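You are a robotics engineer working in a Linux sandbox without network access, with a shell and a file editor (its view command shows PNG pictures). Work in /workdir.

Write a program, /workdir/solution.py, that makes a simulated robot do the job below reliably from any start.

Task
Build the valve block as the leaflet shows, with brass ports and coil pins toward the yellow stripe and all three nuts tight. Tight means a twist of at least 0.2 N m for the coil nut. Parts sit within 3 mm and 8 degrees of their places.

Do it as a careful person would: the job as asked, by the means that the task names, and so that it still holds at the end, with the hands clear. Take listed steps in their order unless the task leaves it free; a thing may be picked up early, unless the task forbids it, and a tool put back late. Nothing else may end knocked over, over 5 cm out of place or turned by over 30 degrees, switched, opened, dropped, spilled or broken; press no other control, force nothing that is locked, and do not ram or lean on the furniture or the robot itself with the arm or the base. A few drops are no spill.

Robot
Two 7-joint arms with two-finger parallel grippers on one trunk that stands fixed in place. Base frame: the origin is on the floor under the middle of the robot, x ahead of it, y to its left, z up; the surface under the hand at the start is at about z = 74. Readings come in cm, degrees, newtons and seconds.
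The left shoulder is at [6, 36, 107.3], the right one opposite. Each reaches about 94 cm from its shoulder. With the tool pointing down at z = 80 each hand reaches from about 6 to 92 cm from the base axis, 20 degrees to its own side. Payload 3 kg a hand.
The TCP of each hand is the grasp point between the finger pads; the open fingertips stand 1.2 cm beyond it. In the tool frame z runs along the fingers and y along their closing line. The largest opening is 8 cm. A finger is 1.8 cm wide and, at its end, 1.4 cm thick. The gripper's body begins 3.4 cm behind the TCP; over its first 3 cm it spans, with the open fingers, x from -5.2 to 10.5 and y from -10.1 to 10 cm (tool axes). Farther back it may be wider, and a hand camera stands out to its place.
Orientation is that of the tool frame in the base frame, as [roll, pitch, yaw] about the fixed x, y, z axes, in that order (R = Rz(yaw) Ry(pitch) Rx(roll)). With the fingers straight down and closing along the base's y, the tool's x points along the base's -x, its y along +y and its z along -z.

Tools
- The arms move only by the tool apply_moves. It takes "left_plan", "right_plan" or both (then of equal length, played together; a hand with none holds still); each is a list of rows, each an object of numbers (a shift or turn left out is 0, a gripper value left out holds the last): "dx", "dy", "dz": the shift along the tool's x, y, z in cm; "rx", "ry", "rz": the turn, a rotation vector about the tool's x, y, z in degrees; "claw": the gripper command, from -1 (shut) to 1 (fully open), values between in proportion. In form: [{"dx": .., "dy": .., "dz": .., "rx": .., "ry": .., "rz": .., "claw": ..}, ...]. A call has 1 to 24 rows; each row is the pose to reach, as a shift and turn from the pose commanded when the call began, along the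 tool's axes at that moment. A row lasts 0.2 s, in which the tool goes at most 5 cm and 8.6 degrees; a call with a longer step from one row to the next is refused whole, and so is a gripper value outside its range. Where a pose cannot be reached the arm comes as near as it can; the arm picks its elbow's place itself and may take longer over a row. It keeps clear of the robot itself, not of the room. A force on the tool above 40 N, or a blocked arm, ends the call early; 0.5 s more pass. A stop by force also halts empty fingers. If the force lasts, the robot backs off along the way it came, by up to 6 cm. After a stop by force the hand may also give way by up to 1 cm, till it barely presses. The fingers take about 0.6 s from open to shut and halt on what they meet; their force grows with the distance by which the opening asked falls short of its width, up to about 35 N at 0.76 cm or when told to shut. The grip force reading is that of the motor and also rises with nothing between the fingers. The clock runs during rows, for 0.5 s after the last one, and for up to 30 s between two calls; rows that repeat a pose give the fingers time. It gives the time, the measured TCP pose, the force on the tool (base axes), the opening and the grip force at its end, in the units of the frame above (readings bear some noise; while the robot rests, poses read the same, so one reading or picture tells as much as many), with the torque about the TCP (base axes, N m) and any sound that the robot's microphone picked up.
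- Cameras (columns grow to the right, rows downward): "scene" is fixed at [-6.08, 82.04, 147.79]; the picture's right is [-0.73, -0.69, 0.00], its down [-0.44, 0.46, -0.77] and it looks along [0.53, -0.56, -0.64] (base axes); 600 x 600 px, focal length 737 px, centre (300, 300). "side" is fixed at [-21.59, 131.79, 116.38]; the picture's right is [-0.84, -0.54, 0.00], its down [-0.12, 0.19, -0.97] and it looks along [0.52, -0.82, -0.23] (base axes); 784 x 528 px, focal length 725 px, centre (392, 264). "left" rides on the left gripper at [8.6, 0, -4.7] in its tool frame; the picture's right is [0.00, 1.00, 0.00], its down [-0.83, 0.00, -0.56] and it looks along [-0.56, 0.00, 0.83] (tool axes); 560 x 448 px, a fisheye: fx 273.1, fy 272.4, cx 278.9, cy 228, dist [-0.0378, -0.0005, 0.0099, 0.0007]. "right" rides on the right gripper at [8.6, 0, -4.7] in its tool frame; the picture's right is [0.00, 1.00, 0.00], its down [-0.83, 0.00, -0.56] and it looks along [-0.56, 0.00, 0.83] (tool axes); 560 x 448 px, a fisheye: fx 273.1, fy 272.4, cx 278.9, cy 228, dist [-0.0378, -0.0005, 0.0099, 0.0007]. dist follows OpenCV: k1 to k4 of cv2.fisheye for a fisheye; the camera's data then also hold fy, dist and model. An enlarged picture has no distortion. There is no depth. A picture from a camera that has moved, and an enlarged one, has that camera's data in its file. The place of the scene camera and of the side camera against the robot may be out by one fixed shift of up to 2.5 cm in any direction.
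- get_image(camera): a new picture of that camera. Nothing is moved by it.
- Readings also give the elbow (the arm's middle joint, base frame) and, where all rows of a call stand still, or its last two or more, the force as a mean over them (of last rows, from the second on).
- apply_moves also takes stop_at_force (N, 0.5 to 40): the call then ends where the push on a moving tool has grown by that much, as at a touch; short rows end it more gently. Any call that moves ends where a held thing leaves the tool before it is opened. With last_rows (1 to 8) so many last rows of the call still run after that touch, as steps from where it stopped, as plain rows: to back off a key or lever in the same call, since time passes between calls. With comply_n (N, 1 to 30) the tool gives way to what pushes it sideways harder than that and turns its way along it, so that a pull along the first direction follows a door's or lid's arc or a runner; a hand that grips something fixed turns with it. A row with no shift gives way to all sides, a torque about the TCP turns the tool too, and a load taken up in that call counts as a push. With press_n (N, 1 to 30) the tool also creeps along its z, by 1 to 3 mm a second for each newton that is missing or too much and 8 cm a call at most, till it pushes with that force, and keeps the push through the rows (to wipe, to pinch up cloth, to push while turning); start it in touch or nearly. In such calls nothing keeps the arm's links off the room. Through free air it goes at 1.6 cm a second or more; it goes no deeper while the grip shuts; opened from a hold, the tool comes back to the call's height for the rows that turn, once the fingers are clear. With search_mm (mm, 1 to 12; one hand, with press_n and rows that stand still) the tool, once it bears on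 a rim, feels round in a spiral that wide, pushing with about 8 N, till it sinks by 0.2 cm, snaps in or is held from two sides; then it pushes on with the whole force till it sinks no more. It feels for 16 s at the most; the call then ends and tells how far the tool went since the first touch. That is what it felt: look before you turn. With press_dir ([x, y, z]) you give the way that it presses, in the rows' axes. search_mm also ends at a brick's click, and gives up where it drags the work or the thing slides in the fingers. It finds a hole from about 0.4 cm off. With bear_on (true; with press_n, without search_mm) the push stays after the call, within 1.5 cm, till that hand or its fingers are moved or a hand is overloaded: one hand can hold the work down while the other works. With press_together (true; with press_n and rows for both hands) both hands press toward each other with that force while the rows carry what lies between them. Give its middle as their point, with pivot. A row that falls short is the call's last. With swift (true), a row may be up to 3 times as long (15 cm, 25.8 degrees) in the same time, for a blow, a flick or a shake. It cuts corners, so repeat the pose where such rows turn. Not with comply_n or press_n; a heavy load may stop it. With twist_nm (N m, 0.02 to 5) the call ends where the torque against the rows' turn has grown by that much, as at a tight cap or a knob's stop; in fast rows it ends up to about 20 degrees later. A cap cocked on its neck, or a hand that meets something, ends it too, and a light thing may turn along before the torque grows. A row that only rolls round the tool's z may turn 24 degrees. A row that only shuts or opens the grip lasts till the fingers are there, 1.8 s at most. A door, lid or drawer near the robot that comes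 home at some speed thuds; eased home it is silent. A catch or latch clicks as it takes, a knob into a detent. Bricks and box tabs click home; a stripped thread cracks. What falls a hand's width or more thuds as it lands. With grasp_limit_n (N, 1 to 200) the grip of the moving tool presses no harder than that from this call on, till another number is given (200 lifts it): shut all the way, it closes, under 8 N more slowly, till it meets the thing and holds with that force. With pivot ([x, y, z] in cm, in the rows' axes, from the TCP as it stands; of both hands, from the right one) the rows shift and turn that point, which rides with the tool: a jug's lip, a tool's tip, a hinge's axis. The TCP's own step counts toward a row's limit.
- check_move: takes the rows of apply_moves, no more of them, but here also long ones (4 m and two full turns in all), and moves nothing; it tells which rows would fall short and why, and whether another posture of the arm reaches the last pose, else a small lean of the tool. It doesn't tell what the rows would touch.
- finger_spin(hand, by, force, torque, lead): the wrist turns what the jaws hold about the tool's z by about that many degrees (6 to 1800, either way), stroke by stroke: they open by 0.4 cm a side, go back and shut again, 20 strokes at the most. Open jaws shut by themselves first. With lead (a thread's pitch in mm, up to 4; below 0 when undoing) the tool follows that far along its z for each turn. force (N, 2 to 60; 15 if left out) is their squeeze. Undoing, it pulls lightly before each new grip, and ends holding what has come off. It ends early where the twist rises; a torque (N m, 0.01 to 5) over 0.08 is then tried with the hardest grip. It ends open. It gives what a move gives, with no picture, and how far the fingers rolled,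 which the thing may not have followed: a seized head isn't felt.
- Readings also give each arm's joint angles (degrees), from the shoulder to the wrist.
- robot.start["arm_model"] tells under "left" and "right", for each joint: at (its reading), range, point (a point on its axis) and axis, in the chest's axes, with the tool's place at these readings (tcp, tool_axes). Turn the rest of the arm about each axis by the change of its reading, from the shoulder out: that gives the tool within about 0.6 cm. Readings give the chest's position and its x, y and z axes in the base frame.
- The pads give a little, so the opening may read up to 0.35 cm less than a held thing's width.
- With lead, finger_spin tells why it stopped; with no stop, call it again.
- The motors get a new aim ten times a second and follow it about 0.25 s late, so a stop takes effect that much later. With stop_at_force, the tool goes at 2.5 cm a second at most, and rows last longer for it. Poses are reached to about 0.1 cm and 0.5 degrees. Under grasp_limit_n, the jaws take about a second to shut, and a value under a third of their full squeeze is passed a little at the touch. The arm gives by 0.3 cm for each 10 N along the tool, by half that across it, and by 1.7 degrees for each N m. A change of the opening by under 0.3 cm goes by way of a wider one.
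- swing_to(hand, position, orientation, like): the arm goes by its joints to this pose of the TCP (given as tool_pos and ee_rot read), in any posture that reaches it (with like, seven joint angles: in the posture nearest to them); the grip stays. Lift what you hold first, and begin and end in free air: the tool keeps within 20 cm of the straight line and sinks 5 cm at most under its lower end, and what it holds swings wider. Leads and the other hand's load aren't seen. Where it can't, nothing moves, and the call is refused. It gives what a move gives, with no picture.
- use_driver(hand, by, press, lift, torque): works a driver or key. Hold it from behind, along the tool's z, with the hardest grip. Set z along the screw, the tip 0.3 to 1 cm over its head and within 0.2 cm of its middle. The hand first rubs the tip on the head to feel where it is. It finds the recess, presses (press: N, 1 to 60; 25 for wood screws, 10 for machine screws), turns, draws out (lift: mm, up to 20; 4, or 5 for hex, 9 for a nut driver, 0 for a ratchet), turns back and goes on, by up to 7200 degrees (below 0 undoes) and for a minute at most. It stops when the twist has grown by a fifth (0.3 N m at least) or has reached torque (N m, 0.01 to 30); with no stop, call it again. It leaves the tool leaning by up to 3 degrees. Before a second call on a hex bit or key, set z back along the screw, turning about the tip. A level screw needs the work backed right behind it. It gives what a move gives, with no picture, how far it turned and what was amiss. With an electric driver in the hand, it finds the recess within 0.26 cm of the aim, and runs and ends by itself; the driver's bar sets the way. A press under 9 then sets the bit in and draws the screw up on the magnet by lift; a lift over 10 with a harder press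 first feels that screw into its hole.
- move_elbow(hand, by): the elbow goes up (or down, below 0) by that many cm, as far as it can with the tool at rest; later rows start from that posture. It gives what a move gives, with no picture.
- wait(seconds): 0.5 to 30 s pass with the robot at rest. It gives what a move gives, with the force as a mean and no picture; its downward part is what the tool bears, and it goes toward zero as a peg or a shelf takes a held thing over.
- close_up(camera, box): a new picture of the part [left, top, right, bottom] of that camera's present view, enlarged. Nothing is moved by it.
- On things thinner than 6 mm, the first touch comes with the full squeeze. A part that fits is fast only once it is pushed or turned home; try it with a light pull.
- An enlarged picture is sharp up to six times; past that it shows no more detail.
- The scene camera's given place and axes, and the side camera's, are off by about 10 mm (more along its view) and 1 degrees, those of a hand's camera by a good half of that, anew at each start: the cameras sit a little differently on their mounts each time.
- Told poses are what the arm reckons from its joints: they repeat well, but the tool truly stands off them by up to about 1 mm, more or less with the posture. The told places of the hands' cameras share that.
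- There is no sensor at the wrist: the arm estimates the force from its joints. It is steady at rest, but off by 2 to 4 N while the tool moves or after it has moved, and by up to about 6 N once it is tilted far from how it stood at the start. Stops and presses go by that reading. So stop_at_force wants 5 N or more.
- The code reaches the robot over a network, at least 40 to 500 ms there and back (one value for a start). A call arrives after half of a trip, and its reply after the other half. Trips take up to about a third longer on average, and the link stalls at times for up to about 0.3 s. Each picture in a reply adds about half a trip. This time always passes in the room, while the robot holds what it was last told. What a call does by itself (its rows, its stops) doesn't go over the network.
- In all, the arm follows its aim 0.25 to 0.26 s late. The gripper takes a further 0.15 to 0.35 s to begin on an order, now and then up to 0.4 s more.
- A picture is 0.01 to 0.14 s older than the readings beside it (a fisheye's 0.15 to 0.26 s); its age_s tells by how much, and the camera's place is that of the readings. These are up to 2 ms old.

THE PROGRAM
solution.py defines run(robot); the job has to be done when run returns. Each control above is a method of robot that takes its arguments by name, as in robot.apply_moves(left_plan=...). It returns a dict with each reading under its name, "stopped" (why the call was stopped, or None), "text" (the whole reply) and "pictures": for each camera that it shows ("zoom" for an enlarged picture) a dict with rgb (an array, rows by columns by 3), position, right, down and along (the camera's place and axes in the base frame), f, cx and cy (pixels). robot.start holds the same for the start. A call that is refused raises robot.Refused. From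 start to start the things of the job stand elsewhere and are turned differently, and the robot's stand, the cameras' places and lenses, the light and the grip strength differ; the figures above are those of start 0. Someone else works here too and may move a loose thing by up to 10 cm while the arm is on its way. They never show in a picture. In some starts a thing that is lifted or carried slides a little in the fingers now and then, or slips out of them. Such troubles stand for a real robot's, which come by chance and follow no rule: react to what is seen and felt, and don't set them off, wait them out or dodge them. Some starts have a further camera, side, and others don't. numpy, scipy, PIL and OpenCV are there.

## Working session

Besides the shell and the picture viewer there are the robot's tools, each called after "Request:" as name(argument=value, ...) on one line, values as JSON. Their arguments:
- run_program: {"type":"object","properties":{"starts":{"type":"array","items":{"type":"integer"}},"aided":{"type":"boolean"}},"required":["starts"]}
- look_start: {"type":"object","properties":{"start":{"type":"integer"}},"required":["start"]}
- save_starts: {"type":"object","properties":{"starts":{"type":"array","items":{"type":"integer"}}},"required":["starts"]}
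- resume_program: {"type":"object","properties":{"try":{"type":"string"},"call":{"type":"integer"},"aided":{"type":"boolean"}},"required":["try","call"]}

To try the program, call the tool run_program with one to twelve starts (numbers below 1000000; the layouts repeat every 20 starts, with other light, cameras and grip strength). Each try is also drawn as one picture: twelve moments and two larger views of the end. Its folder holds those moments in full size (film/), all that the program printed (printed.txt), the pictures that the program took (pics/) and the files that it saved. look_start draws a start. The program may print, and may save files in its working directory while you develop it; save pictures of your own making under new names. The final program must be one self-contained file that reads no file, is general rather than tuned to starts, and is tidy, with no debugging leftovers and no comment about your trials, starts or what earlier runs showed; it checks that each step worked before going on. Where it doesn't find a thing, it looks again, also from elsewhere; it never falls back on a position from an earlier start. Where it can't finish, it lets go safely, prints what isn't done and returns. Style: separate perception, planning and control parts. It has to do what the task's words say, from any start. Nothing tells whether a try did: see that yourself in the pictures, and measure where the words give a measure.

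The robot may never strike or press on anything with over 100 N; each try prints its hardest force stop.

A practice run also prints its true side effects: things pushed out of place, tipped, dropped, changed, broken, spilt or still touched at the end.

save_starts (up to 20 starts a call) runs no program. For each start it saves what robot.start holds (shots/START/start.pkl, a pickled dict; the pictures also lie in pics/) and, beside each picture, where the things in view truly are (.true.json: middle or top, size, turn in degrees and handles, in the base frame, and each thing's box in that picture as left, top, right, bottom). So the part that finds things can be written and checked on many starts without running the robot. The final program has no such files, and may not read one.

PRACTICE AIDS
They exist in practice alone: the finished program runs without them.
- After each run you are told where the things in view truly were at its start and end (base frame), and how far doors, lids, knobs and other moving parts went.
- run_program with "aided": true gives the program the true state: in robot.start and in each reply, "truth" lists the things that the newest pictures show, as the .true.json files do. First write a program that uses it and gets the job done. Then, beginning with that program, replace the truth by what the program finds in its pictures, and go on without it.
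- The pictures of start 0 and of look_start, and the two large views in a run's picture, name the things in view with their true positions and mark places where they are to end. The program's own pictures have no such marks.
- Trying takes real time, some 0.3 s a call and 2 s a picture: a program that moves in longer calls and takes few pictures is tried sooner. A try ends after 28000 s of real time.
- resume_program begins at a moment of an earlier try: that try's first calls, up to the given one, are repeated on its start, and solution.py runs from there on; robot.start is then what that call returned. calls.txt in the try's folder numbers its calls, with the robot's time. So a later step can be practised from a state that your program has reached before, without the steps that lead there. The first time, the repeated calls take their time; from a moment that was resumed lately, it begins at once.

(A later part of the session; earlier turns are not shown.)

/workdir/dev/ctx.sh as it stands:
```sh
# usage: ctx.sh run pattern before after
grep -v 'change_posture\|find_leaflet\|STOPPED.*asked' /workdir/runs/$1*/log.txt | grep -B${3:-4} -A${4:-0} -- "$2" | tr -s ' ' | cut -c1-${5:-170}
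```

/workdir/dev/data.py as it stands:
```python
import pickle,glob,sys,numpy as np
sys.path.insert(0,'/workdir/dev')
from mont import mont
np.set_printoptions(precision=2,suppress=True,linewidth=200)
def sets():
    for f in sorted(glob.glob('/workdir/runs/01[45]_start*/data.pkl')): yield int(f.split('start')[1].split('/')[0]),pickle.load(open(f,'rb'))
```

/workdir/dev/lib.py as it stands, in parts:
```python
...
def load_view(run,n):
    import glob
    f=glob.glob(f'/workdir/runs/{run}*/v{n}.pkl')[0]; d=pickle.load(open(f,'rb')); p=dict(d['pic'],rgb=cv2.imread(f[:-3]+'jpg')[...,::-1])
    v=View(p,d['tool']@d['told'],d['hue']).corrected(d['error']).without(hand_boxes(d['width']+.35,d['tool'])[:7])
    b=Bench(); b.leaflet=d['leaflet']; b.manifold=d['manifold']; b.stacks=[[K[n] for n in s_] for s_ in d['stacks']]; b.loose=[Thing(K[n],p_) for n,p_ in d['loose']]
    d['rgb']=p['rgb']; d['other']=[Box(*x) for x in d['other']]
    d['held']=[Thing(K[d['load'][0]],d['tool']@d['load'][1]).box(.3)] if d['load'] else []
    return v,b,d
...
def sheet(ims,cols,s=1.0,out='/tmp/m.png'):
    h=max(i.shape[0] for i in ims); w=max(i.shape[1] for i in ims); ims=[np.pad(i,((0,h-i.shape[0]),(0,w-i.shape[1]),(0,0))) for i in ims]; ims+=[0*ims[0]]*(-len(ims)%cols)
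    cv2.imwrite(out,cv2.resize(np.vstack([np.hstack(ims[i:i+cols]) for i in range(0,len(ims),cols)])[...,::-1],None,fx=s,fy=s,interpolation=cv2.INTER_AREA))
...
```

Request:
run_program(starts=[179,134,193,116,189,185,178,112,171,140,137,135])

```text
start 179: the program ran to its end; ended at 1110 s after 544 calls; force stops 0; side effects: none; picture: runs/034_start179/film.png
truly, at the start (base frame, cm): valve manifold middle [50.0, 20.7, 78.5], turned 31.0 degrees; seal plate middle [44.6, 53.3, 75.6], turned -83.0 degrees; valve body middle [57.6, 38.6, 75.2], turned -154.0 degrees; solenoid coil middle [46.8, -18.3, 75.4], turned 28.0 degrees; seal plate middle [45.4, 47.1, 75.6], turned -83.0 degrees; valve body middle [60.2, 49.3, 75.2], turned -79.0 degrees; solenoid coil middle [49.0, 2.0, 75.4], turned -28.0 degrees; seal plate middle [46.1, 41.0, 75.6], turned -83.0 degrees; valve body middle [63.5, 2.0, 75.2], turned -43.0 degrees; solenoid coil middle [59.5, -14.4, 75.4], turned -105.0 degrees; coil nut middle [35.9, -5.3, 74.7], turned 179.0 degrees; coil nut middle [63.3, -26.0, 74.7], turned -150.0 degrees; coil nut middle [47.9, -11.3, 74.7], turned 32.0 degrees; leaflet middle [83.2, 19.9, 87.3], turned -91.0 degrees; seal rest middle [45.4, 47.1, 74.7], turned -83.0 degrees
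truly, at the end (base frame, cm): valve manifold middle [49.8, 20.5, 78.5], turned 26.0 degrees; seal plate middle [54.2, 22.7, 77.0], turned 26.0 degrees; valve body middle [44.5, 17.4, 78.4], turned 26.0 degrees; solenoid coil middle [44.2, 18.2, 80.8], turned 26.0 degrees; seal plate middle [49.3, 20.2, 77.0], turned 26.0 degrees; valve body middle [49.4, 19.9, 78.4], turned 26.0 degrees; solenoid coil middle [54.0, 23.0, 80.8], turned 26.0 degrees; seal plate middle [44.3, 17.8, 77.0], turned 26.0 degrees; valve body middle [54.3, 22.3, 78.4], turned 26.0 degrees; solenoid coil middle [49.1, 20.6, 80.8], turned 25.0 degrees; coil nut middle [53.8, 23.6, 82.9], turned 163.0 degrees; coil nut middle [43.9, 18.7, 82.9], turned -166.0 degrees; coil nut middle [48.8, 21.1, 82.9], turned 14.0 degrees; blue plug middle [39.0, 69.5, 74.7], turned -90.0 degrees; blue plug middle [39.0, 75.5, 74.7], turned -90.0 degrees; seal rest middle [45.4, 47.1, 74.7], turned -83.0 degrees
END [4, 4, 4] {0, 1, 2} 2496s real

start 134: the program ran to its end; ended at 1302 s after 616 calls; force stops 0; side effects: none; picture: runs/034_start134/film.png
truly, at the start (base frame, cm): valve manifold middle [55.3, 20.2, 78.5], turned 166.0 degrees; seal plate middle [43.7, 44.4, 75.6], turned -108.0 degrees; valve body middle [56.2, 55.5, 75.2], turned 79.0 degrees; solenoid coil middle [63.2, -31.4, 75.4], turned -24.0 degrees; seal plate middle [41.7, 38.5, 75.6], turned -108.0 degrees; valve body middle [62.2, 39.8, 75.2], turned -20.0 degrees; solenoid coil middle [72.9, 2.6, 75.4], turned 21.0 degrees; seal plate middle [39.8, 32.6, 75.6], turned -108.0 degrees; valve body middle [40.1, 22.2, 75.2], turned -155.0 degrees; solenoid coil middle [58.8, 3.5, 75.4], turned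 23.0 degrees; coil nut middle [42.4, 5.8, 74.7], turned 35.0 degrees; coil nut middle [47.0, -28.2, 74.7], turned 45.0 degrees; coil nut middle [45.9, -19.1, 74.7], turned 22.0 degrees; seal rest middle [41.7, 38.5, 74.7], turned -108.0 degrees
truly, at the end (base frame, cm): valve manifold middle [55.2, 20.5, 78.5], turned 164.0 degrees; seal plate middle [55.8, 20.4, 77.0], turned 163.0 degrees; valve body middle [61.2, 19.1, 78.4], turned 163.0 degrees; solenoid coil middle [61.0, 18.4, 80.8], turned 163.0 degrees; seal plate middle [61.0, 18.8, 77.0], turned 162.0 degrees; valve body middle [55.9, 20.7, 78.4], turned 163.0 degrees; solenoid coil middle [50.4, 21.5, 80.8], turned 163.0 degrees; seal plate middle [50.5, 21.9, 77.0], turned 163.0 degrees; valve body middle [50.7, 22.3, 78.4], turned 163.0 degrees; solenoid coil middle [55.7, 20.0, 80.8], turned 162.0 degrees; coil nut middle [50.2, 20.9, 82.9], turned 162.0 degrees; coil nut middle [60.8, 17.8, 82.9], turned 165.0 degrees; coil nut middle [55.5, 19.4, 82.9], turned 147.0 degrees; blue plug middle [44.0, 69.5, 74.7], turned -90.0 degrees; blue plug middle [44.0, 75.5, 74.7], turned -90.0 degrees; green plug middle [44.0, 81.5, 74.7], turned -90.0 degrees
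[c117] Station 1: the fingers missed the blue body.
END [4, 4, 4] {0, 1, 2} 2856s real

start 193: the program ran to its end; ended at 1261 s after 608 calls; force stops 0; side effects: none; picture: runs/034_start193/film.png
truly, at the start (base frame, cm): valve manifold middle [62.0, 8.5, 78.5], turned 93.0 degrees; seal plate middle [53.5, 47.7, 75.6], turned -85.0 degrees; valve body middle [69.2, 24.5, 75.2], turned -59.0 degrees; solenoid coil middle [77.8, 2.5, 75.4], turned -111.0 degrees; seal plate middle [54.1, 41.6, 75.6], turned -85.0 degrees; valve body middle [77.8, 35.8, 75.2], turned -109.0 degrees; solenoid coil middle [56.2, -21.6, 75.4], turned -16.0 degrees; seal plate middle [54.7, 35.4, 75.6], turned -85.0 degrees; valve body middle [79.3, 12.9, 75.2], turned 85.0 degrees; solenoid coil middle [50.1, 6.5, 75.4], turned -2.0 degrees; coil nut middle [68.5, 33.0, 74.7], turned -145.0 degrees; coil nut middle [78.8, -15.3, 74.7], turned 18.0 degrees; coil nut middle [71.3, -1.9, 74.7], turned 171.0 degrees; seal rest middle [54.1, 41.6, 74.7], turned -85.0 degrees
truly, at the end (base frame, cm): valve manifold middle [62.3, 8.7, 78.5], turned 88.0 degrees; seal plate middle [62.4, 13.5, 77.0], turned 88.0 degrees; valve body middle [62.5, 2.6, 78.4], turned 88.0 degrees; solenoid coil middle [61.9, 8.1, 80.8], turned 88.0 degrees; seal plate middle [62.3, 8.1, 77.0], turned 87.0 degrees; valve body middle [62.7, 8.1, 78.4], turned 87.0 degrees; solenoid coil middle [61.6, 2.5, 80.8], turned 86.0 degrees; seal plate middle [62.0, 2.6, 77.0], turned 88.0 degrees; valve body middle [62.8, 13.5, 78.4], turned 88.0 degrees; solenoid coil middle [62.0, 13.6, 80.8], turned 87.0 degrees; coil nut middle [61.1, 2.6, 82.9], turned -107.0 degrees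; coil nut middle [61.3, 8.1, 82.9], turned 58.0 degrees; coil nut middle [61.5, 13.6, 82.9], turned -151.0 degrees; blue plug middle [54.1, 69.5, 74.7], turned -90.0 degrees; blue plug middle [54.1, 75.5, 74.7], turned -90.0 degrees; green plug middle [54.1, 81.5, 74.7], turned -90.0 degrees
[c137] Station 2: the left arm stopped: stopped in row 9 (left hand): the held thing left the tool; the commanded pose is now the measured one.
END [4, 4, 4] {0, 1, 2} 2702s real

start 116: the program ran to its end; ended at 1382 s after 691 calls; force stops 0; side effects: none; picture: runs/034_start116/film.png
truly, at the start (base frame, cm): valve manifold middle [45.6, 9.4, 78.5], turned -57.0 degrees; seal plate middle [48.0, 35.9, 75.6], turned -109.0 degrees; valve body middle [39.3, 49.1, 75.2], turned -169.0 degrees; solenoid coil middle [44.5, -8.5, 75.4], turned -29.0 degrees; seal plate middle [46.0, 30.0, 75.6], turned -109.0 degrees; valve body middle [71.3, 31.4, 75.2], turned -19.0 degrees; solenoid coil middle [60.4, 7.1, 75.4], turned -141.0 degrees; seal plate middle [43.9, 24.2, 75.6], turned -109.0 degrees; valve body middle [64.2, 54.7, 75.2], turned 135.0 degrees; solenoid coil middle [57.6, -6.9, 75.4], turned -155.0 degrees; coil nut middle [69.5, -11.8, 74.7], turned -34.0 degrees; coil nut middle [70.8, -2.6, 74.7], turned -64.0 degrees; coil nut middle [70.7, -23.8, 74.7], turned -135.0 degrees; seal rest middle [46.0, 30.0, 74.7], turned -109.0 degrees; leaflet middle [90.4, 18.0, 87.3], turned -93.0 degrees
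truly, at the end (base frame, cm): valve manifold middle [45.9, 9.7, 78.5], turned -61.0 degrees; seal plate middle [42.9, 14.9, 77.0], turned -61.0 degrees; valve body middle [42.6, 14.8, 78.4], turned -61.0 degrees; solenoid coil middle [48.7, 5.6, 80.8], turned -62.0 degrees; seal plate middle [45.7, 10.2, 77.0], turned -61.0 degrees; valve body middle [45.3, 10.0, 78.4], turned -63.0 degrees; solenoid coil middle [43.3, 15.2, 80.8], turned -62.0 degrees; seal plate middle [48.3, 5.4, 77.0], turned -61.0 degrees; valve body middle [48.0, 5.2, 78.4], turned -61.0 degrees; solenoid coil middle [46.0, 10.4, 80.8], turned -64.0 degrees; coil nut middle [46.5, 10.7, 82.9], turned -126.0 degrees; coil nut middle [49.2, 5.9, 82.9], turned -166.0 degrees; coil nut middle [43.8, 15.5, 82.9], turned 125.0 degrees; blue plug middle [44.0, 69.5, 74.7], turned -90.0 degrees; blue plug middle [44.0, 75.5, 74.7], turned -90.0 degrees; green plug middle [44.0, 81.5, 74.7], turned -90.0 degrees
[c191] Station 1: the right arm stopped: stopped in row 11 (right hand): the held thing left the tool; the commanded pose is now the measured one.
[c260] Station 3: no coil was found.
END [4, 4, 4] {0, 1, 2} 2751s real

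start 189: the program ran to its end; ended at 2631 s after 1158 calls; force stops 0; side effects: none; picture: runs/034_start189/film.png
truly, at the start (base frame, cm): valve manifold middle [49.0, -6.6, 78.5], turned -99.0 degrees; seal plate middle [31.5, 28.1, 75.6], turned -95.0 degrees; valve body middle [58.7, 15.4, 75.2], turned 22.0 degrees; solenoid coil middle [34.8, -10.5, 75.4], turned 21.0 degrees; seal plate middle [30.9, 21.9, 75.6], turned -95.0 degrees; valve body middle [49.0, 9.6, 75.2], turned -27.0 degrees; solenoid coil middle [38.2, -30.5, 75.4], turned -67.0 degrees; seal plate middle [30.4, 15.8, 75.6], turned -95.0 degrees; valve body middle [45.9, 23.8, 75.2], turned 81.0 degrees; solenoid coil middle [61.9, -35.7, 75.4], turned 47.0 degrees; coil nut middle [37.3, -21.4, 74.7], turned 131.0 degrees; coil nut middle [57.9, -25.7, 74.7], turned 107.0 degrees; coil nut middle [41.7, -35.8, 74.7], turned 104.0 degrees; leaflet middle [78.8, -7.7, 87.3], turned -84.0 degrees
truly, at the end (base frame, cm): valve manifold middle [49.4, -6.4, 78.5], turned -106.0 degrees; seal plate middle [48.2, -11.1, 77.0], turned -106.0 degrees; valve body middle [50.7, -0.4, 78.4], turned -105.0 degrees; solenoid coil middle [48.5, -11.1, 80.8], turned -109.0 degrees; seal plate middle [49.6, -5.8, 77.0], turned -107.0 degrees; valve body middle [49.3, -5.7, 78.4], turned -105.0 degrees; solenoid coil middle [51.5, -0.6, 80.8], turned -105.0 degrees; seal plate middle [51.1, -0.5, 77.0], turned -105.0 degrees; valve body middle [47.8, -11.0, 78.4], turned -107.0 degrees; solenoid coil middle [50.0, -5.9, 80.8], turned -106.0 degrees; coil nut middle [49.1, -11.4, 82.9], turned -36.0 degrees; coil nut middle [50.6, -6.1, 82.9], turned -43.0 degrees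; coil nut middle [52.0, -0.8, 82.9], turned -30.0 degrees; blue plug middle [34.0, 59.5, 74.7], turned -90.0 degrees; blue plug middle [34.0, 65.5, 74.7], turned -90.0 degrees; blue air hose middle [46.0, 62.5, 74.3]
[c79] Station 2: the right arm stopped: stopped in row 10 (right hand): the held thing left the tool; the commanded pose is now the measured one.
[c260] Station 2: the right arm stopped: stopped in row 2 (right hand): the held thing left the tool; the commanded pose is now the measured one.
[c317] Station 3: the right arm stopped: stopped in row 8 (right hand): the held thing left the tool; the commanded pose is now the measured one.
[c731] Tightening nut 3: the nut does not get tight.
[c842] Tightening nut 3: the nut does not get tight.
[c952] Tightening nut 3: the nut does not get tight.
[c1060] Tightening nut 3: the nut does not get tight.
END [4, 4, 4] {0, 1, 2} 5106s real

start 185: the program ran to its end; ended at 1175 s after 566 calls; force stops 0; side effects: none; picture: runs/034_start185/film.png
truly, at the start (base frame, cm): valve manifold middle [54.4, 8.5, 78.5], turned -46.0 degrees; seal plate middle [53.5, 44.6, 75.6], turned -99.0 degrees; valve body middle [69.2, 14.1, 75.2], turned -51.0 degrees; solenoid coil middle [71.3, 1.1, 75.4], turned 86.0 degrees; seal plate middle [52.5, 38.5, 75.6], turned -99.0 degrees; valve body middle [43.2, 27.4, 75.2], turned -46.0 degrees; solenoid coil middle [52.1, -9.7, 75.4], turned -71.0 degrees; seal plate middle [51.6, 32.4, 75.6], turned -99.0 degrees; valve body middle [64.1, 30.4, 75.2], turned 98.0 degrees; solenoid coil middle [48.4, -23.1, 75.4], turned -5.0 degrees; coil nut middle [65.1, -26.8, 74.7], turned 90.0 degrees; coil nut middle [70.6, 7.0, 74.7], turned 122.0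 degrees; coil nut middle [39.4, 5.0, 74.7], turned 137.0 degrees; seal rest middle [52.5, 38.5, 74.7], turned -99.0 degrees; leaflet middle [88.6, 18.1, 87.3], turned -86.0 degrees
truly, at the end (base frame, cm): valve manifold middle [54.9, 9.0, 78.5], turned -52.0 degrees; seal plate middle [57.9, 5.1, 77.0], turned -52.0 degrees; valve body middle [50.9, 13.5, 78.4], turned -53.0 degrees; solenoid coil middle [58.2, 5.3, 80.8], turned -54.0 degrees; seal plate middle [54.6, 9.4, 77.0], turned -53.0 degrees; valve body middle [54.3, 9.2, 78.4], turned -52.0 degrees; solenoid coil middle [54.9, 9.7, 80.8], turned -53.0 degrees; seal plate middle [51.2, 13.8, 77.0], turned -53.0 degrees; valve body middle [57.6, 4.9, 78.4], turned -53.0 degrees; solenoid coil middle [51.5, 14.0, 80.8], turned -54.0 degrees; coil nut middle [52.0, 14.4, 82.9], turned -10.0 degrees; coil nut middle [58.7, 5.7, 82.9], turned 32.0 degrees; coil nut middle [55.4, 10.1, 82.9], turned 38.0 degrees; blue plug middle [44.0, 69.5, 74.7], turned -90.0 degrees; blue plug middle [44.0, 75.5, 74.7], turned -90.0 degrees; green plug middle [44.0, 81.5, 74.7], turned -90.0 degrees
END [4, 4, 4] {0, 1, 2} 2714s real

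start 178: the program ran to its end; ended at 1482 s after 582 calls; force stops 0; side effects: none; picture: runs/034_start178/film.png
truly, at the start (base frame, cm): valve manifold middle [51.2, 4.3, 78.5], turned 16.0 degrees; seal plate middle [34.6, 41.2, 75.6], turned -68.0 degrees; valve body middle [29.5, 16.0, 75.2], turned -25.0 degrees; solenoid coil middle [47.4, -5.6, 75.4], turned 119.0 degrees; seal plate middle [36.9, 35.4, 75.6], turned -68.0 degrees; valve body middle [49.5, 28.2, 75.2], turned 141.0 degrees; solenoid coil middle [49.3, -22.3, 75.4], turned -64.0 degrees; seal plate middle [39.3, 29.7, 75.6], turned -68.0 degrees; valve body middle [54.6, 42.8, 75.2], turned 172.0 degrees; solenoid coil middle [59.6, -23.9, 75.4], turned 178.0 degrees; coil nut middle [36.6, -18.6, 74.7], turned 164.0 degrees; coil nut middle [30.0, 0.3, 74.7], turned -164.0 degrees; coil nut middle [32.0, -12.3, 74.7], turned -47.0 degrees; leaflet middle [76.1, 14.7, 87.3], turned -95.0 degrees; seal rest middle [36.9, 35.4, 74.7], turned -68.0 degrees
truly, at the end (base frame, cm): valve manifold middle [51.1, 4.1, 78.5], turned 14.0 degrees; seal plate middle [55.9, 5.3, 77.0], turned 13.0 degrees; valve body middle [45.3, 2.3, 78.4], turned 13.0 degrees; solenoid coil middle [55.8, 5.6, 80.8], turned 11.0 degrees; seal plate middle [50.5, 4.0, 77.0], turned 13.0 degrees; valve body middle [50.7, 3.6, 78.4], turned 13.0 degrees; solenoid coil middle [45.1, 3.1, 80.8], turned 13.0 degrees; seal plate middle [45.2, 2.7, 77.0], turned 14.0 degrees; valve body middle [56.0, 4.9, 78.4], turned 13.0 degrees; solenoid coil middle [50.5, 4.4, 80.8], turned 13.0 degrees; coil nut middle [45.0, 3.6, 82.9], turned 134.0 degrees; coil nut middle [55.7, 6.2, 82.9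], turned 169.0 degrees; coil nut middle [50.3, 4.9, 82.9], turned -76.0 degrees; blue plug middle [34.0, 59.5, 74.7], turned -90.0 degrees; blue plug middle [34.0, 65.5, 74.7], turned -90.0 degrees; blue air hose middle [46.0, 62.5, 74.3]
END [4, 4, 4] {0, 1, 2} 3140s real

start 112: the program ran to its end; ended at 1262 s after 604 calls; force stops 0; side effects: none; picture: runs/034_start112/film.png
truly, at the start (base frame, cm): valve manifold middle [53.7, 0.3, 78.5], turned 26.0 degrees; seal plate middle [47.0, 37.1, 75.6], turned -56.0 degrees; valve body middle [40.3, 19.2, 75.2], turned 90.0 degrees; solenoid coil middle [44.6, -29.9, 75.4], turned 82.0 degrees; seal plate middle [50.4, 31.9, 75.6], turned -56.0 degrees; valve body middle [51.1, 15.6, 75.2], turned 165.0 degrees; solenoid coil middle [63.1, -16.6, 75.4], turned 170.0 degrees; seal plate middle [53.9, 26.8, 75.6], turned -56.0 degrees; valve body middle [33.5, 35.2, 75.2], turned 121.0 degrees; solenoid coil middle [56.7, -11.1, 75.4], turned 171.0 degrees; coil nut middle [36.8, -7.6, 74.7], turned 57.0 degrees; coil nut middle [47.1, -15.9, 74.7], turned -110.0 degrees; coil nut middle [34.3, -37.3, 74.7], turned -120.0 degrees; seal rest middle [50.4, 31.9, 74.7], turned -56.0 degrees; leaflet middle [83.0, 5.9, 87.3], turned -81.0 degrees
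truly, at the end (base frame, cm): valve manifold middle [53.3, -0.2, 78.5], turned 21.0 degrees; seal plate middle [52.8, -0.4, 77.0], turned 20.0 degrees; valve body middle [47.8, -2.7, 78.4], turned 20.0 degrees; solenoid coil middle [47.5, -2.0, 80.8], turned 20.0 degrees; seal plate middle [47.7, -2.4, 77.0], turned 21.0 degrees; valve body middle [52.9, -0.8, 78.4], turned 20.0 degrees; solenoid coil middle [52.7, 0.0, 80.8], turned 20.0 degrees; seal plate middle [57.8, 1.6, 77.0], turned 21.0 degrees; valve body middle [58.0, 1.2, 78.4], turned 21.0 degrees; solenoid coil middle [57.7, 1.9, 80.8], turned 20.0 degrees; coil nut middle [52.4, 0.6, 82.9], turned 31.0 degrees; coil nut middle [47.3, -1.4, 82.9], turned -141.0 degrees; coil nut middle [57.5, 2.5, 82.9], turned -120.0 degrees; blue plug middle [39.0, 59.5, 74.7], turned -90.0 degrees; blue plug middle [39.0, 65.5, 74.7], turned -90.0 degrees; green plug middle [39.0, 71.5, 74.7], turned -90.0 degrees
END [4, 4, 4] {0, 1, 2} 3044s real

start 171: the program ran to its end; ended at 1276 s after 599 calls; force stops 0; side effects: none; picture: runs/034_start171/film.png
truly, at the start (base frame, cm): valve manifold middle [47.8, 1.1, 78.5], turned -96.0 degrees; seal plate middle [44.8, 41.9, 75.6], turned -91.0 degrees; valve body middle [51.9, 32.3, 75.2], turned -16.0 degrees; solenoid coil middle [30.2, 8.1, 75.4], turned 136.0 degrees; seal plate middle [44.7, 35.7, 75.6], turned -91.0 degrees; valve body middle [45.6, 51.1, 75.2], turned 93.0 degrees; solenoid coil middle [57.2, 8.3, 75.4], turned -50.0 degrees; seal plate middle [44.6, 29.5, 75.6], turned -91.0 degrees; valve body middle [59.9, 38.0, 75.2], turned -22.0 degrees; solenoid coil middle [38.1, -6.0, 75.4], turned -122.0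 degrees; coil nut middle [38.7, 5.4, 74.7], turned -58.0 degrees; coil nut middle [39.7, -18.9, 74.7], turned 165.0 degrees; coil nut middle [63.3, -17.5, 74.7], turned -73.0 degrees; leaflet middle [78.2, 23.1, 87.3], turned -80.0 degrees; seal rest middle [44.7, 35.7, 74.7], turned -91.0 degrees
truly, at the end (base frame, cm): valve manifold middle [48.1, 1.2, 78.5], turned -97.0 degrees; seal plate middle [47.5, -3.7, 77.0], turned -97.0 degrees; valve body middle [48.5, 7.3, 78.4], turned -97.0 degrees; solenoid coil middle [49.3, 7.2, 80.8], turned -95.0 degrees; seal plate middle [48.9, 7.3, 77.0], turned -96.0 degrees; valve body middle [47.8, 1.8, 78.4], turned -97.0 degrees; solenoid coil middle [48.6, 1.8, 80.8], turned -98.0 degrees; seal plate middle [48.2, 1.8, 77.0], turned -98.0 degrees; valve body middle [47.1, -3.6, 78.4], turned -97.0 degrees; solenoid coil middle [47.9, -3.7, 80.8], turned -98.0 degrees; coil nut middle [48.5, -3.8, 82.9], turned 164.0 degrees; coil nut middle [49.2, 1.7, 82.9], turned 26.0 degrees; coil nut middle [49.9, 7.1, 82.9], turned 145.0 degrees; blue plug middle [34.0, 64.5, 74.7], turned -90.0 degrees; blue plug middle [34.0, 70.5, 74.7], turned -90.0 degrees; blue air hose middle [46.0, 67.5, 74.3]
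END [4, 4, 4] {0, 1, 2} 2685s real

start 140: the program ran to its end; ended at 1408 s after 712 calls; force stops 0; side effects: none; picture: runs/034_start140/film.png
truly, at the start (base frame, cm): valve manifold middle [46.7, 7.9, 78.5], turned -176.0 degrees; seal plate middle [45.9, 47.8, 75.6], turned -105.0 degrees; valve body middle [54.1, 37.5, 75.2], turned 178.0 degrees; solenoid coil middle [55.1, 21.7, 75.4], turned -62.0 degrees; seal plate middle [44.3, 41.8, 75.6], turned -105.0 degrees; valve body middle [43.5, 62.4, 75.2], turned 20.0 degrees; solenoid coil middle [65.1, -7.8, 75.4], turned -173.0 degrees; seal plate middle [42.7, 35.8, 75.6], turned -105.0 degrees; valve body middle [33.9, 23.6, 75.2], turned 142.0 degrees; solenoid coil middle [37.9, -7.9, 75.4], turned -131.0 degrees; coil nut middle [50.7, -11.9, 74.7], turned -179.0 degrees; coil nut middle [60.3, -25.1, 74.7], turned -169.0 degrees; coil nut middle [59.5, -18.7, 74.7], turned -62.0 degrees; leaflet middle [75.5, 18.6, 87.3], turned -86.0 degrees; seal rest middle [44.3, 41.8, 74.7], turned -105.0 degrees
truly, at the end (base frame, cm): valve manifold middle [46.5, 7.9, 78.5], turned -178.0 degrees; seal plate middle [41.7, 7.8, 77.0], turned -178.0 degrees; valve body middle [52.6, 8.5, 78.4], turned -180.0 degrees; solenoid coil middle [52.6, 7.7, 80.8], turned -179.0 degrees; seal plate middle [52.6, 8.1, 77.0], turned -178.0 degrees; valve body middle [47.1, 8.4, 78.4], turned -180.0 degrees; solenoid coil middle [47.2, 7.5, 80.8], turned -180.0 degrees; seal plate middle [47.1, 7.9, 77.0], turned -179.0 degrees; valve body middle [41.6, 8.1, 78.4], turned -179.0 degrees; solenoid coil middle [41.6, 7.4, 80.8], turned -180.0 degrees; coil nut middle [41.6,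 6.8, 82.9], turned 0.0 degrees; coil nut middle [52.6, 7.1, 82.9], turned -28.0 degrees; coil nut middle [47.1, 6.9, 82.9], turned 83.0 degrees; blue plug middle [34.0, 69.5, 74.7], turned -90.0 degrees; blue plug middle [34.0, 75.5, 74.7], turned -90.0 degrees; blue air hose middle [46.0, 72.5, 74.3]
[c61] Station 1: the seal plate does not lie in the hand as it should.
[c84] Station 1: the left arm stopped: it fell short.
[c431] Station 3: the right arm stopped: stopped in row 8 (right hand): the held thing left the tool; the commanded pose is now the measured one.
END [4, 4, 4] {0, 1, 2} 3083s real

start 137: the program ran to its end; ended at 1437 s after 622 calls; force stops 0; side effects: none; picture: runs/034_start137/film.png
truly, at the start (base frame, cm): valve manifold middle [59.2, 16.1, 78.5], turned -91.0 degrees; seal plate middle [49.0, 49.0, 75.6], turned -86.0 degrees; valve body middle [82.1, 45.4, 75.2], turned -158.0 degrees; solenoid coil middle [46.7, -6.9, 75.4], turned -19.0 degrees; seal plate middle [49.5, 42.8, 75.6], turned -86.0 degrees; valve body middle [67.6, 24.2, 75.2], turned 13.0 degrees; solenoid coil middle [49.8, -15.3, 75.4], turned 5.0 degrees; seal plate middle [49.9, 36.6, 75.6], turned -86.0 degrees; valve body middle [71.1, 7.3, 75.2], turned -34.0 degrees; solenoid coil middle [50.4, 14.9, 75.4], turned 162.0 degrees; coil nut middle [50.6, 24.7, 74.7], turned -86.0 degrees; coil nut middle [43.5, 14.3, 74.7], turned 140.0 degrees; coil nut middle [58.2, -5.4, 74.7], turned 81.0 degrees; seal rest middle [49.5, 42.8, 74.7], turned -86.0 degrees; leaflet middle [89.8, 15.8, 87.3], turned -84.0 degrees
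truly, at the end (base frame, cm): valve manifold middle [59.2, 16.1, 78.5], turned -93.0 degrees; seal plate middle [59.0, 11.2, 77.0], turned -94.0 degrees; valve body middle [59.2, 22.2, 78.4], turned -93.0 degrees; solenoid coil middle [59.7, 16.7, 80.8], turned -94.0 degrees; seal plate middle [59.3, 16.7, 77.0], turned -93.0 degrees; valve body middle [58.9, 16.7, 78.4], turned -94.0 degrees; solenoid coil middle [59.9, 22.2, 80.8], turned -94.0 degrees; seal plate middle [59.5, 22.2, 77.0], turned -93.0 degrees; valve body middle [58.6, 11.3, 78.4], turned -94.0 degrees; solenoid coil middle [59.4, 11.2, 80.8], turned -95.0 degrees; coil nut middle [60.0, 11.2, 82.9], turned 141.0 degrees; coil nut middle [60.5, 22.2, 82.9], turned 2.0 degrees; coil nut middle [60.2, 16.7, 82.9], turned -56.0 degrees; blue plug middle [44.1, 69.5, 74.7], turned -90.0 degrees; blue plug middle [44.1, 75.5, 74.7], turned -90.0 degrees; green plug middle [44.1, 81.5, 74.7], turned -90.0 degrees
END [4, 4, 4] {0, 1, 2} 3207s real

start 135: the program ran to its end; ended at 1326 s after 594 calls; force stops 0; side effects: none; picture: runs/034_start135/film.png
truly, at the start (base frame, cm): valve manifold middle [50.2, 12.7, 78.5], turned 147.0 degrees; seal plate middle [37.7, 43.7, 75.6], turned -100.0 degrees; valve body middle [31.2, 56.9, 75.2], turned -28.0 degrees; solenoid coil middle [61.6, -24.3, 75.4], turned -171.0 degrees; seal plate middle [36.6, 37.6, 75.6], turned -100.0 degrees; valve body middle [52.2, 52.7, 75.2], turned 60.0 degrees; solenoid coil middle [36.6, -5.4, 75.4], turned 73.0 degrees; seal plate middle [35.5, 31.5, 75.6], turned -100.0 degrees; valve body middle [54.6, 42.2, 75.2], turned 88.0 degrees; solenoid coil middle [57.6, -14.7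, 75.4], turned -48.0 degrees; coil nut middle [37.0, -13.3, 74.7], turned 53.0 degrees; coil nut middle [35.2, 13.4, 74.7], turned -170.0 degrees; coil nut middle [60.6, -3.3, 74.7], turned 89.0 degrees; leaflet middle [76.3, 14.0, 87.3], turned -85.0 degrees; seal rest middle [36.6, 37.6, 74.7], turned -100.0 degrees
truly, at the end (base frame, cm): valve manifold middle [50.2, 12.6, 78.5], turned 145.0 degrees; seal plate middle [46.2, 15.4, 77.0], turned 145.0 degrees; valve body middle [55.4, 9.4, 78.4], turned 144.0 degrees; solenoid coil middle [54.9, 8.8, 80.8], turned 143.0 degrees; seal plate middle [50.7, 12.2, 77.0], turned 145.0 degrees; valve body middle [50.9, 12.6, 78.4], turned 145.0 degrees; solenoid coil middle [46.0, 15.1, 80.8], turned 144.0 degrees; seal plate middle [55.1, 9.1, 77.0], turned 145.0 degrees; valve body middle [46.4, 15.7, 78.4], turned 145.0 degrees; solenoid coil middle [50.5, 11.9, 80.8], turned 145.0 degrees; coil nut middle [50.1, 11.4, 82.9], turned 166.0 degrees; coil nut middle [54.6, 8.3, 82.9], turned -61.0 degrees; coil nut middle [45.6, 14.6, 82.9], turned -157.0 degrees; blue plug middle [34.1, 69.5, 74.7], turned -90.0 degrees; blue plug middle [34.1, 75.5, 74.7], turned -90.0 degrees; blue air hose middle [46.0, 72.5, 74.3]
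END [4, 4, 4] {0, 1, 2} 2879s real
```

```bash
cd /workdir; cat dev/tw.py dev/tw2.py; python3 dev/tw2.py 034 | cut -c1-330
```

```text
import sys,re,glob
for run in sys.argv[1:]:
    out=[]; last=0
    for l in open(glob.glob(f'/workdir/runs/{run}*/full.txt')[0]):
        if 'twist_nm' in l:
            n=int(l.split()[0]); s='left' if 'left_plan' in l else 'right'
            if n-last>8: out.append(f'\n c{n} {s} g'+re.search(s+r'_finger_force: (\S+)',l)[1])
            last=n; T=-eval(re.search(s+r'_wrist_torque: (\[.*?\])',l)[1])[2]; m=re.search(r'stopped in row (\d+)',l)
            out.append(f"{re.search(r'twist_nm.: ([0-9.]+)',l)[1][1:4]}:{'r'+m[1] if m else '-'}/{T:.2f}")
    print(run,*out)
import sys,re,glob,numpy as np
for f in sorted(sum([glob.glob(f'/workdir/runs/{r}*/full.txt') for r in sys.argv[1:]],[])):
    out=[]; last=0
    for l in open(f):
        if 'twist_nm' in l:
            n=int(l.split()[0])
            if n-last>8: out.append([0,0,''])
            last=n; rows,row=eval(re.search(r"plan': (\(.*?\}\))",l)[1]); a=np.linalg.norm([row[k] for k in('rx','ry','rz')]); m=re.search(r'stopped in row (\d+)',l)
            if m: a*=(int(m[1])-1.5)/(rows-1)
            big=float(re.search(r'twist_nm.: ([0-9.]+)',l)[1])>.5; out[-1][big]+=a; out[-1][2]+=('S' if m else '=') if big else ('s' if m else '-')
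    print(f.split('/')[-2],*[f'{a:.0f}+{b:.0f} {s};' for a,b,s in out])
034_start112 472+160 -----ss==; 1153+210 ------s----------ss===; 700+160 --------ss==;
034_start116 468+160 -----ss==; 442+225 -----ss===; 466+225 -----ss===;
034_start134 436+180 -------ss===; 455+210 ------ss===; 436+180 ------ss===;
034_start135 456+180 -------ss===; 443+210 ------ss===; 448+180 ------ss===;
034_start137 460+160 -----ss==; 440+160 -----ss==; 1152+180 ----------s-s-s---s--ss===;
034_start140 606+160 -----s-ss==; 489+225 ------ss===; 464+180 -------ss===;
034_start171 472+160 -----ss==; 444+160 -----ss==; 474+180 --s-s-s-ss===;
034_start178 444+180 -------ss===; 469+195 --s----ss===; 452+180 -------ss===;
034_start179 436+130 -----ssS=; 439+210 ------ss===; 424+180 ------ss===;
034_start185 448+160 -----ss==; 438+225 --s-s-ss===; 454+225 -s-s-ss===;
034_start189 678+160 -----s--ss==; 442+225 -----ss===; 1440+0 ------------------; 1486+0 ----s--------------; 1440+0 ------------------; 1438+0 ------s-----------; 698+210 --s------ss===;
034_start193 444+160 -----ss==; 439+195 ------ss===; 436+160 ----ss==;
```

```bash
cd /workdir; sh dev/ctx.sh 034_start140 'PRINT Station 1' 8 3 200 | grep -v fit_edges; grep '^84 ' runs/034_start140/full.txt | cut -c1-600;  sh dev/ctx.sh 034_start116 'find_parts' 0 0 400
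```

```text
[118s c52 p17] take seal plate@[ 43.64 35.44 75.37 -0. -0. -105.38] (0.99, left, 270, 0, 0, 0, 4.40) -> None 
[118s c53 p18] sight_in_hand -> [ 3.15 0.02 1.15 -127.14 -127.14 0.31] 
[133s c61 p20] sight_in_hand RAISED Failure('the seal plate does not lie in the hand as it should')
[133s c61 p20] PRINT Station 1: the seal plate does not lie in the hand as it should.
[157s c82 p26] find_fixtures -> None [ 47.11 7.88 74. -0. -0. -176.4 ]
[157s c82 p26] find_parts -> None (seal plate@[ 45.22 41.49 75.4 -0. -0. -104.4 ], seal plate@[ 46.85 47.43 75.4 -0. -0. -104.4 ], blue body@[ 54.01 36.07 74. 0. 0. 176.4 ], red body@[43.27 63.54 74. 
[184s c84 p26] set_down RAISED Failure('the left arm stopped: it fell short')
[184s c84 p26] recover RAISED Failure('the left arm stopped: it fell short')
[184s c84 p26] PRINT Station 1: the left arm stopped: it fell short.
[208s c106 p32] find_fixtures -> None [ 47.22 7.87 74. -0. -0. -176.4 ]
[208s c106 p32] find_parts -> None (seal plate@[ 45.38 41.55 75.4 -0. -0. -104.4 ], seal plate@[ 47. 47.46 75.4 -0. -0. -108. ], blue body@[ 54.18 35.89 74. 0. 0. 176.4 ], red body@[43.44 63.77 74. 0.
[242s c112 p32] lower left [ 46.87 19.08 75.35 -46.4 173.92 0. ] 0.30 -> 3.42 at [46.97 19.05 78.77] -150.2 F [-1.7 -1.4 0.9] T -0.01 w 2.76 g 20.7
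84 apply_moves {'left_plan': (15, {'dx': -14.8701, 'dy': -43.0083, 'dz': 27.0823, 'rx': 3.2105, 'ry': -11.6009, 'rz': -29.8809})} clock: 184.4 | left_tool_pos: [47.22, 19.01, 79.28] | left_ee_rot: [-179.5, 0.7, -149.9] | left_ft_force: [7.1, 2.3, 22.6] | left_wrist_torque: [0.18, 0.05, 0.09] | left_width: 2.76 | left_finger_force: 21.4 | left_joint angles: [-7.1, 20.5, 24.1, 145.6, -29.9, 16.9, 74.4] | left_elbow: [24.42, 34.9, 134.29] | right_tool_pos: [47.98, -29.0, 108.0] | right_ee_rot: [179.7, -14.9, -179.9] | right_ft_force: [0.5, 0.2, 1.0] | right_wrist_torque: [0.04, -0.06, -0.07] | ri
[78s c43 p16] find_parts -> None (seal plate@[ 46.95 29.76 75.4 -0. -0. -108. ], seal plate@[ 44.74 23.86 75.4 -0. -0. -108. ], seal plate@[ 49. 35.61 75.4 -0. -0. -108. ], blue body@[ 39.21 47.87 74. -0. -0. -168. ], red body@[ 71.52 32.73 74. 0. 0. -19.2 ], yellow body@[ 63.14 53.61 74. 0. 0. 135.6 ], coil@[ 44.71 -8.07 74. 0. 0. -24. ], coil@[ 60.73 6.46 74. -0. -0. -144. ], coil@[ 57.79 -7.73 
--
[385s c206 p54] find_parts -> None (coil@[ 57.73 -7.55 74. -0. -0. -156. ], coil@[ 60.63 6.44 74. -0. -0. -140.4 ], nut@[70.64 -2.84 74. 0. 0. 0. ], nut@[ 69.13 -12.06 74. 0. 0. 0. ], nut@[ 70.58 -23.82 74. 0. 0. 0. ])
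--
[520s c285 p71] find_parts -> None (coil@[ 37.26 -27.18 74. 0. 0. 15.6 ], nut@[70.46 -2.76 74. 0. 0. 0. ], nut@[ 68.99 -11.94 74. 0. 0. 0. ], nut@[ 70.39 -23.9 74. 0. 0. 0. ])
```

```bash
cd /workdir; python3 dev/tw.py 034_start189 034_start112 034_start137 034_start140 034_start179 | sed 's/\.27://g' | cut -c1-260
```

```text
034_start189 
 c519 left g25.3 -/0.28 -/0.27 -/0.03 -/-0.05 -/0.06 r21/0.02 -/-0.19 -/-0.13 r4/0.05 r9/-0.02 .7:-/0.10 .7:-/0.05 
 c593 left g25.8 -/0.20 -/0.11 -/0.18 -/-0.01 -/0.27 r17/0.14 r3/-0.03 .7:-/-0.17 .7:-/-0.05 .7:-/0.09 
 c656 right g26.2 -/0.18 -/0.13 -/0.15 -/0.19 -/0.19 -/-0.03 -/-0.00 -/-0.03 -/-0.05 -/0.08 -/0.16 -/0.21 -/0.15 -/0.28 -/0.16 -/0.23 -/0.14 -/0.16 
 c763 right g25.5 -/-0.03 -/0.10 -/-0.00 -/0.18 r13/0.10 -/0.02 -/0.04 -/0.13 -/0.07 -/0.06 -/-0.05 -/-0.11 -/0.12 -/0.12 -/0.01 -/0.02 -/0.08 -/-0.02 -/-0.00 
 c876 right g25.7 -/0.06 -/0.07 -/0.07 -/0.19 -/0.07 -/0.13 -/0.04 -/-0.00 -/-0.03 -/-0.01 -/-0.06 -/0.04 -/0.03 -/0.03 -/0.07 -/-0.10 -/-0.04 -/-0.02 
 c984 right g26.0 -/-0.04 -/-0.10 -/-0.22 -/-0.06 -/-0.04 -/-0.08 r21/0.25 -/-0.10 -/-0.06 -/-0.04 -/-0.14 -/-0.23 -/0.03 -/-0.11 -/-0.12 -/-0.02 -/-0.17 -/-0.06 
 c1093 right g26.1 -/-0.01 -/-0.08 r16/0.05 -/0.15 -/0.03 -/0.02 -/-0.02 -/-0.01 -/0.07 r8/-0.04 r16/-0.11 .7:-/0.11 .7:-/0.11 .7:-/0.09
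034_start112 
 c380 right g32.7 -/0.19 -/0.13 -/0.09 -/-0.05 -/0.19 r14/0.11 r7/0.27 .7:-/-0.25 .7:-/-0.21 
 c442 left g33.2 -/0.28 -/0.23 -/0.14 -/0.36 -/0.48 -/0.19 r7/0.42 -/0.08 -/0.14 -/0.34 -/0.25 -/0.20 -/0.12 -/0.24 -/0.06 -/0.13 -/0.15 r3/0.14 r3/0.07 .7:-/0.12 .7:-/0.16 .7:-/0.02 
 c548 left g32.6 -/0.30 -/0.28 -/0.21 -/0.36 -/0.35 -/-0.04 -/0.20 -/0.13 r13/0.22 r5/0.17 .7:-/0.21 .7:-/0.01
034_start137 
 c405 left g22.3 -/-0.14 -/-0.09 -/0.01 -/-0.02 -/-0.13 r13/0.03 r5/0.06 .7:-/-0.27 .7:-/-0.26 
 c460 left g22.6 -/-0.05 -/-0.06 -/-0.09 -/-0.15 -/-0.15 r9/0.05 r4/-0.02 .7:-/-0.23 .7:-/-0.29 
 c513 right g23.3 -/-0.02 -/0.08 -/0.10 -/0.13 -/0.08 -/0.06 -/0.05 -/-0.12 -/-0.18 -/-0.05 r10/0.08 -/-0.13 r3/-0.03 -/-0.11 r11/-0.09 -/-0.05 -/-0.19 -/-0.18 r3/0.20 -/-0.08 -/-0.01 r4/-0.00 r11/0.02 .7:-/0.03 .7:-/-0.07 .7:-/0.19
034_start140 
 c525 left g20.5 -/0.02 -/-0.16 -/-0.08 -/0.07 -/0.08 r14/0.09 -/-0.11 r15/-0.19 r7/-0.00 .7:-/-0.31 .7:-/-0.22 
 c591 left g21.1 -/-0.18 -/0.10 -/-0.02 -/0.04 -/0.08 -/0.01 r10/-0.16 r3/-0.10 .7:-/-0.17 .7:-/-0.06 .7:-/-0.15 
 c656 left g21.5 -/0.01 -/-0.09 -/-0.02 -/0.03 -/-0.12 -/-0.05 -/-0.17 r6/-0.06 r8/0.12 .7:-/-0.17 .7:-/-0.18 .7:-/-0.26
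034_start179 
 c375 right g41.8 -/-0.01 -/0.01 -/-0.09 -/0.02 -/-0.15 r7/-0.17 r5/-0.01 .7:r14/-0.18 .7:-/-0.60 
 c429 left g41.7 -/-0.11 -/-0.11 -/-0.12 -/-0.24 -/-0.08 -/-0.27 r4/0.09 r4/0.08 .7:-/-0.55 .7:-/-0.47 .7:-/-0.69 
 c491 left g41.4 -/-0.08 -/-0.16 -/-0.12 -/-0.06 -/-0.02 -/-0.05 r16/-0.06 r3/0.01 .7:-/-0.11 .7:-/-0.18 .7:-/-0.30
```

```bash
cd /workdir/dev; grep -n 'hold_and_turn\|PRINT' ../runs/034_start189/log.txt | tr -s ' ' | cut -c1-200 | tail -12;  cat > t_a.py <<'E'
from lib import *
ims=[load_view('034_start140',n)[2]['rgb'][::-1,::-1] for n in (18,20,34)]
sheet(ims,3,.7)
E
python3 t_a.py
```

```text
352:[646s c317 p76] PRINT Station 3: the right arm stopped: stopped in row 8 (right hand): the held thing left the tool; the commanded pose is now the measured one.
543:[1193s c571 p105] hold_and_turn left [ -5.5 1. 9.7 -0.21 180. 0. ] 80 [ 5.93 1. 9.93 -0. -120. -0. ] 4.800000000000001 0 -> None 
561:[1351s c639 p107] hold_and_turn left [ 0. 1. 9.89 69.51 150.89 -9.15] 60 [ 6.89 -5.17 3.02 -136.34 78.71 17.45] 0.0 1 -> None 
585:[1588s c731 p108] hold_and_turn RAISED Failure('the nut does not get tight')
586:[1588s c731 p108] PRINT Tightening nut 3: the nut does not get tight.
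618:[1864s c842 p116] hold_and_turn RAISED Failure('the nut does not get tight')
619:[1864s c842 p116] PRINT Tightening nut 3: the nut does not get tight.
650:[2139s c952 p124] hold_and_turn RAISED Failure('the nut does not get tight')
651:[2139s c952 p124] PRINT Tightening nut 3: the nut does not get tight.
682:[2412s c1060 p132] hold_and_turn RAISED Failure('the nut does not get tight')
683:[2412s c1060 p132] PRINT Tightening nut 3: the nut does not get tight.
713:[2623s c1154 p141] hold_and_turn right [ 5.5 1. 9.7 -176.92 33.16 0. ] 70 [ -7.54 5.36 3. 142.42 -58.99 38.56] 0.0 2 -> None 
```

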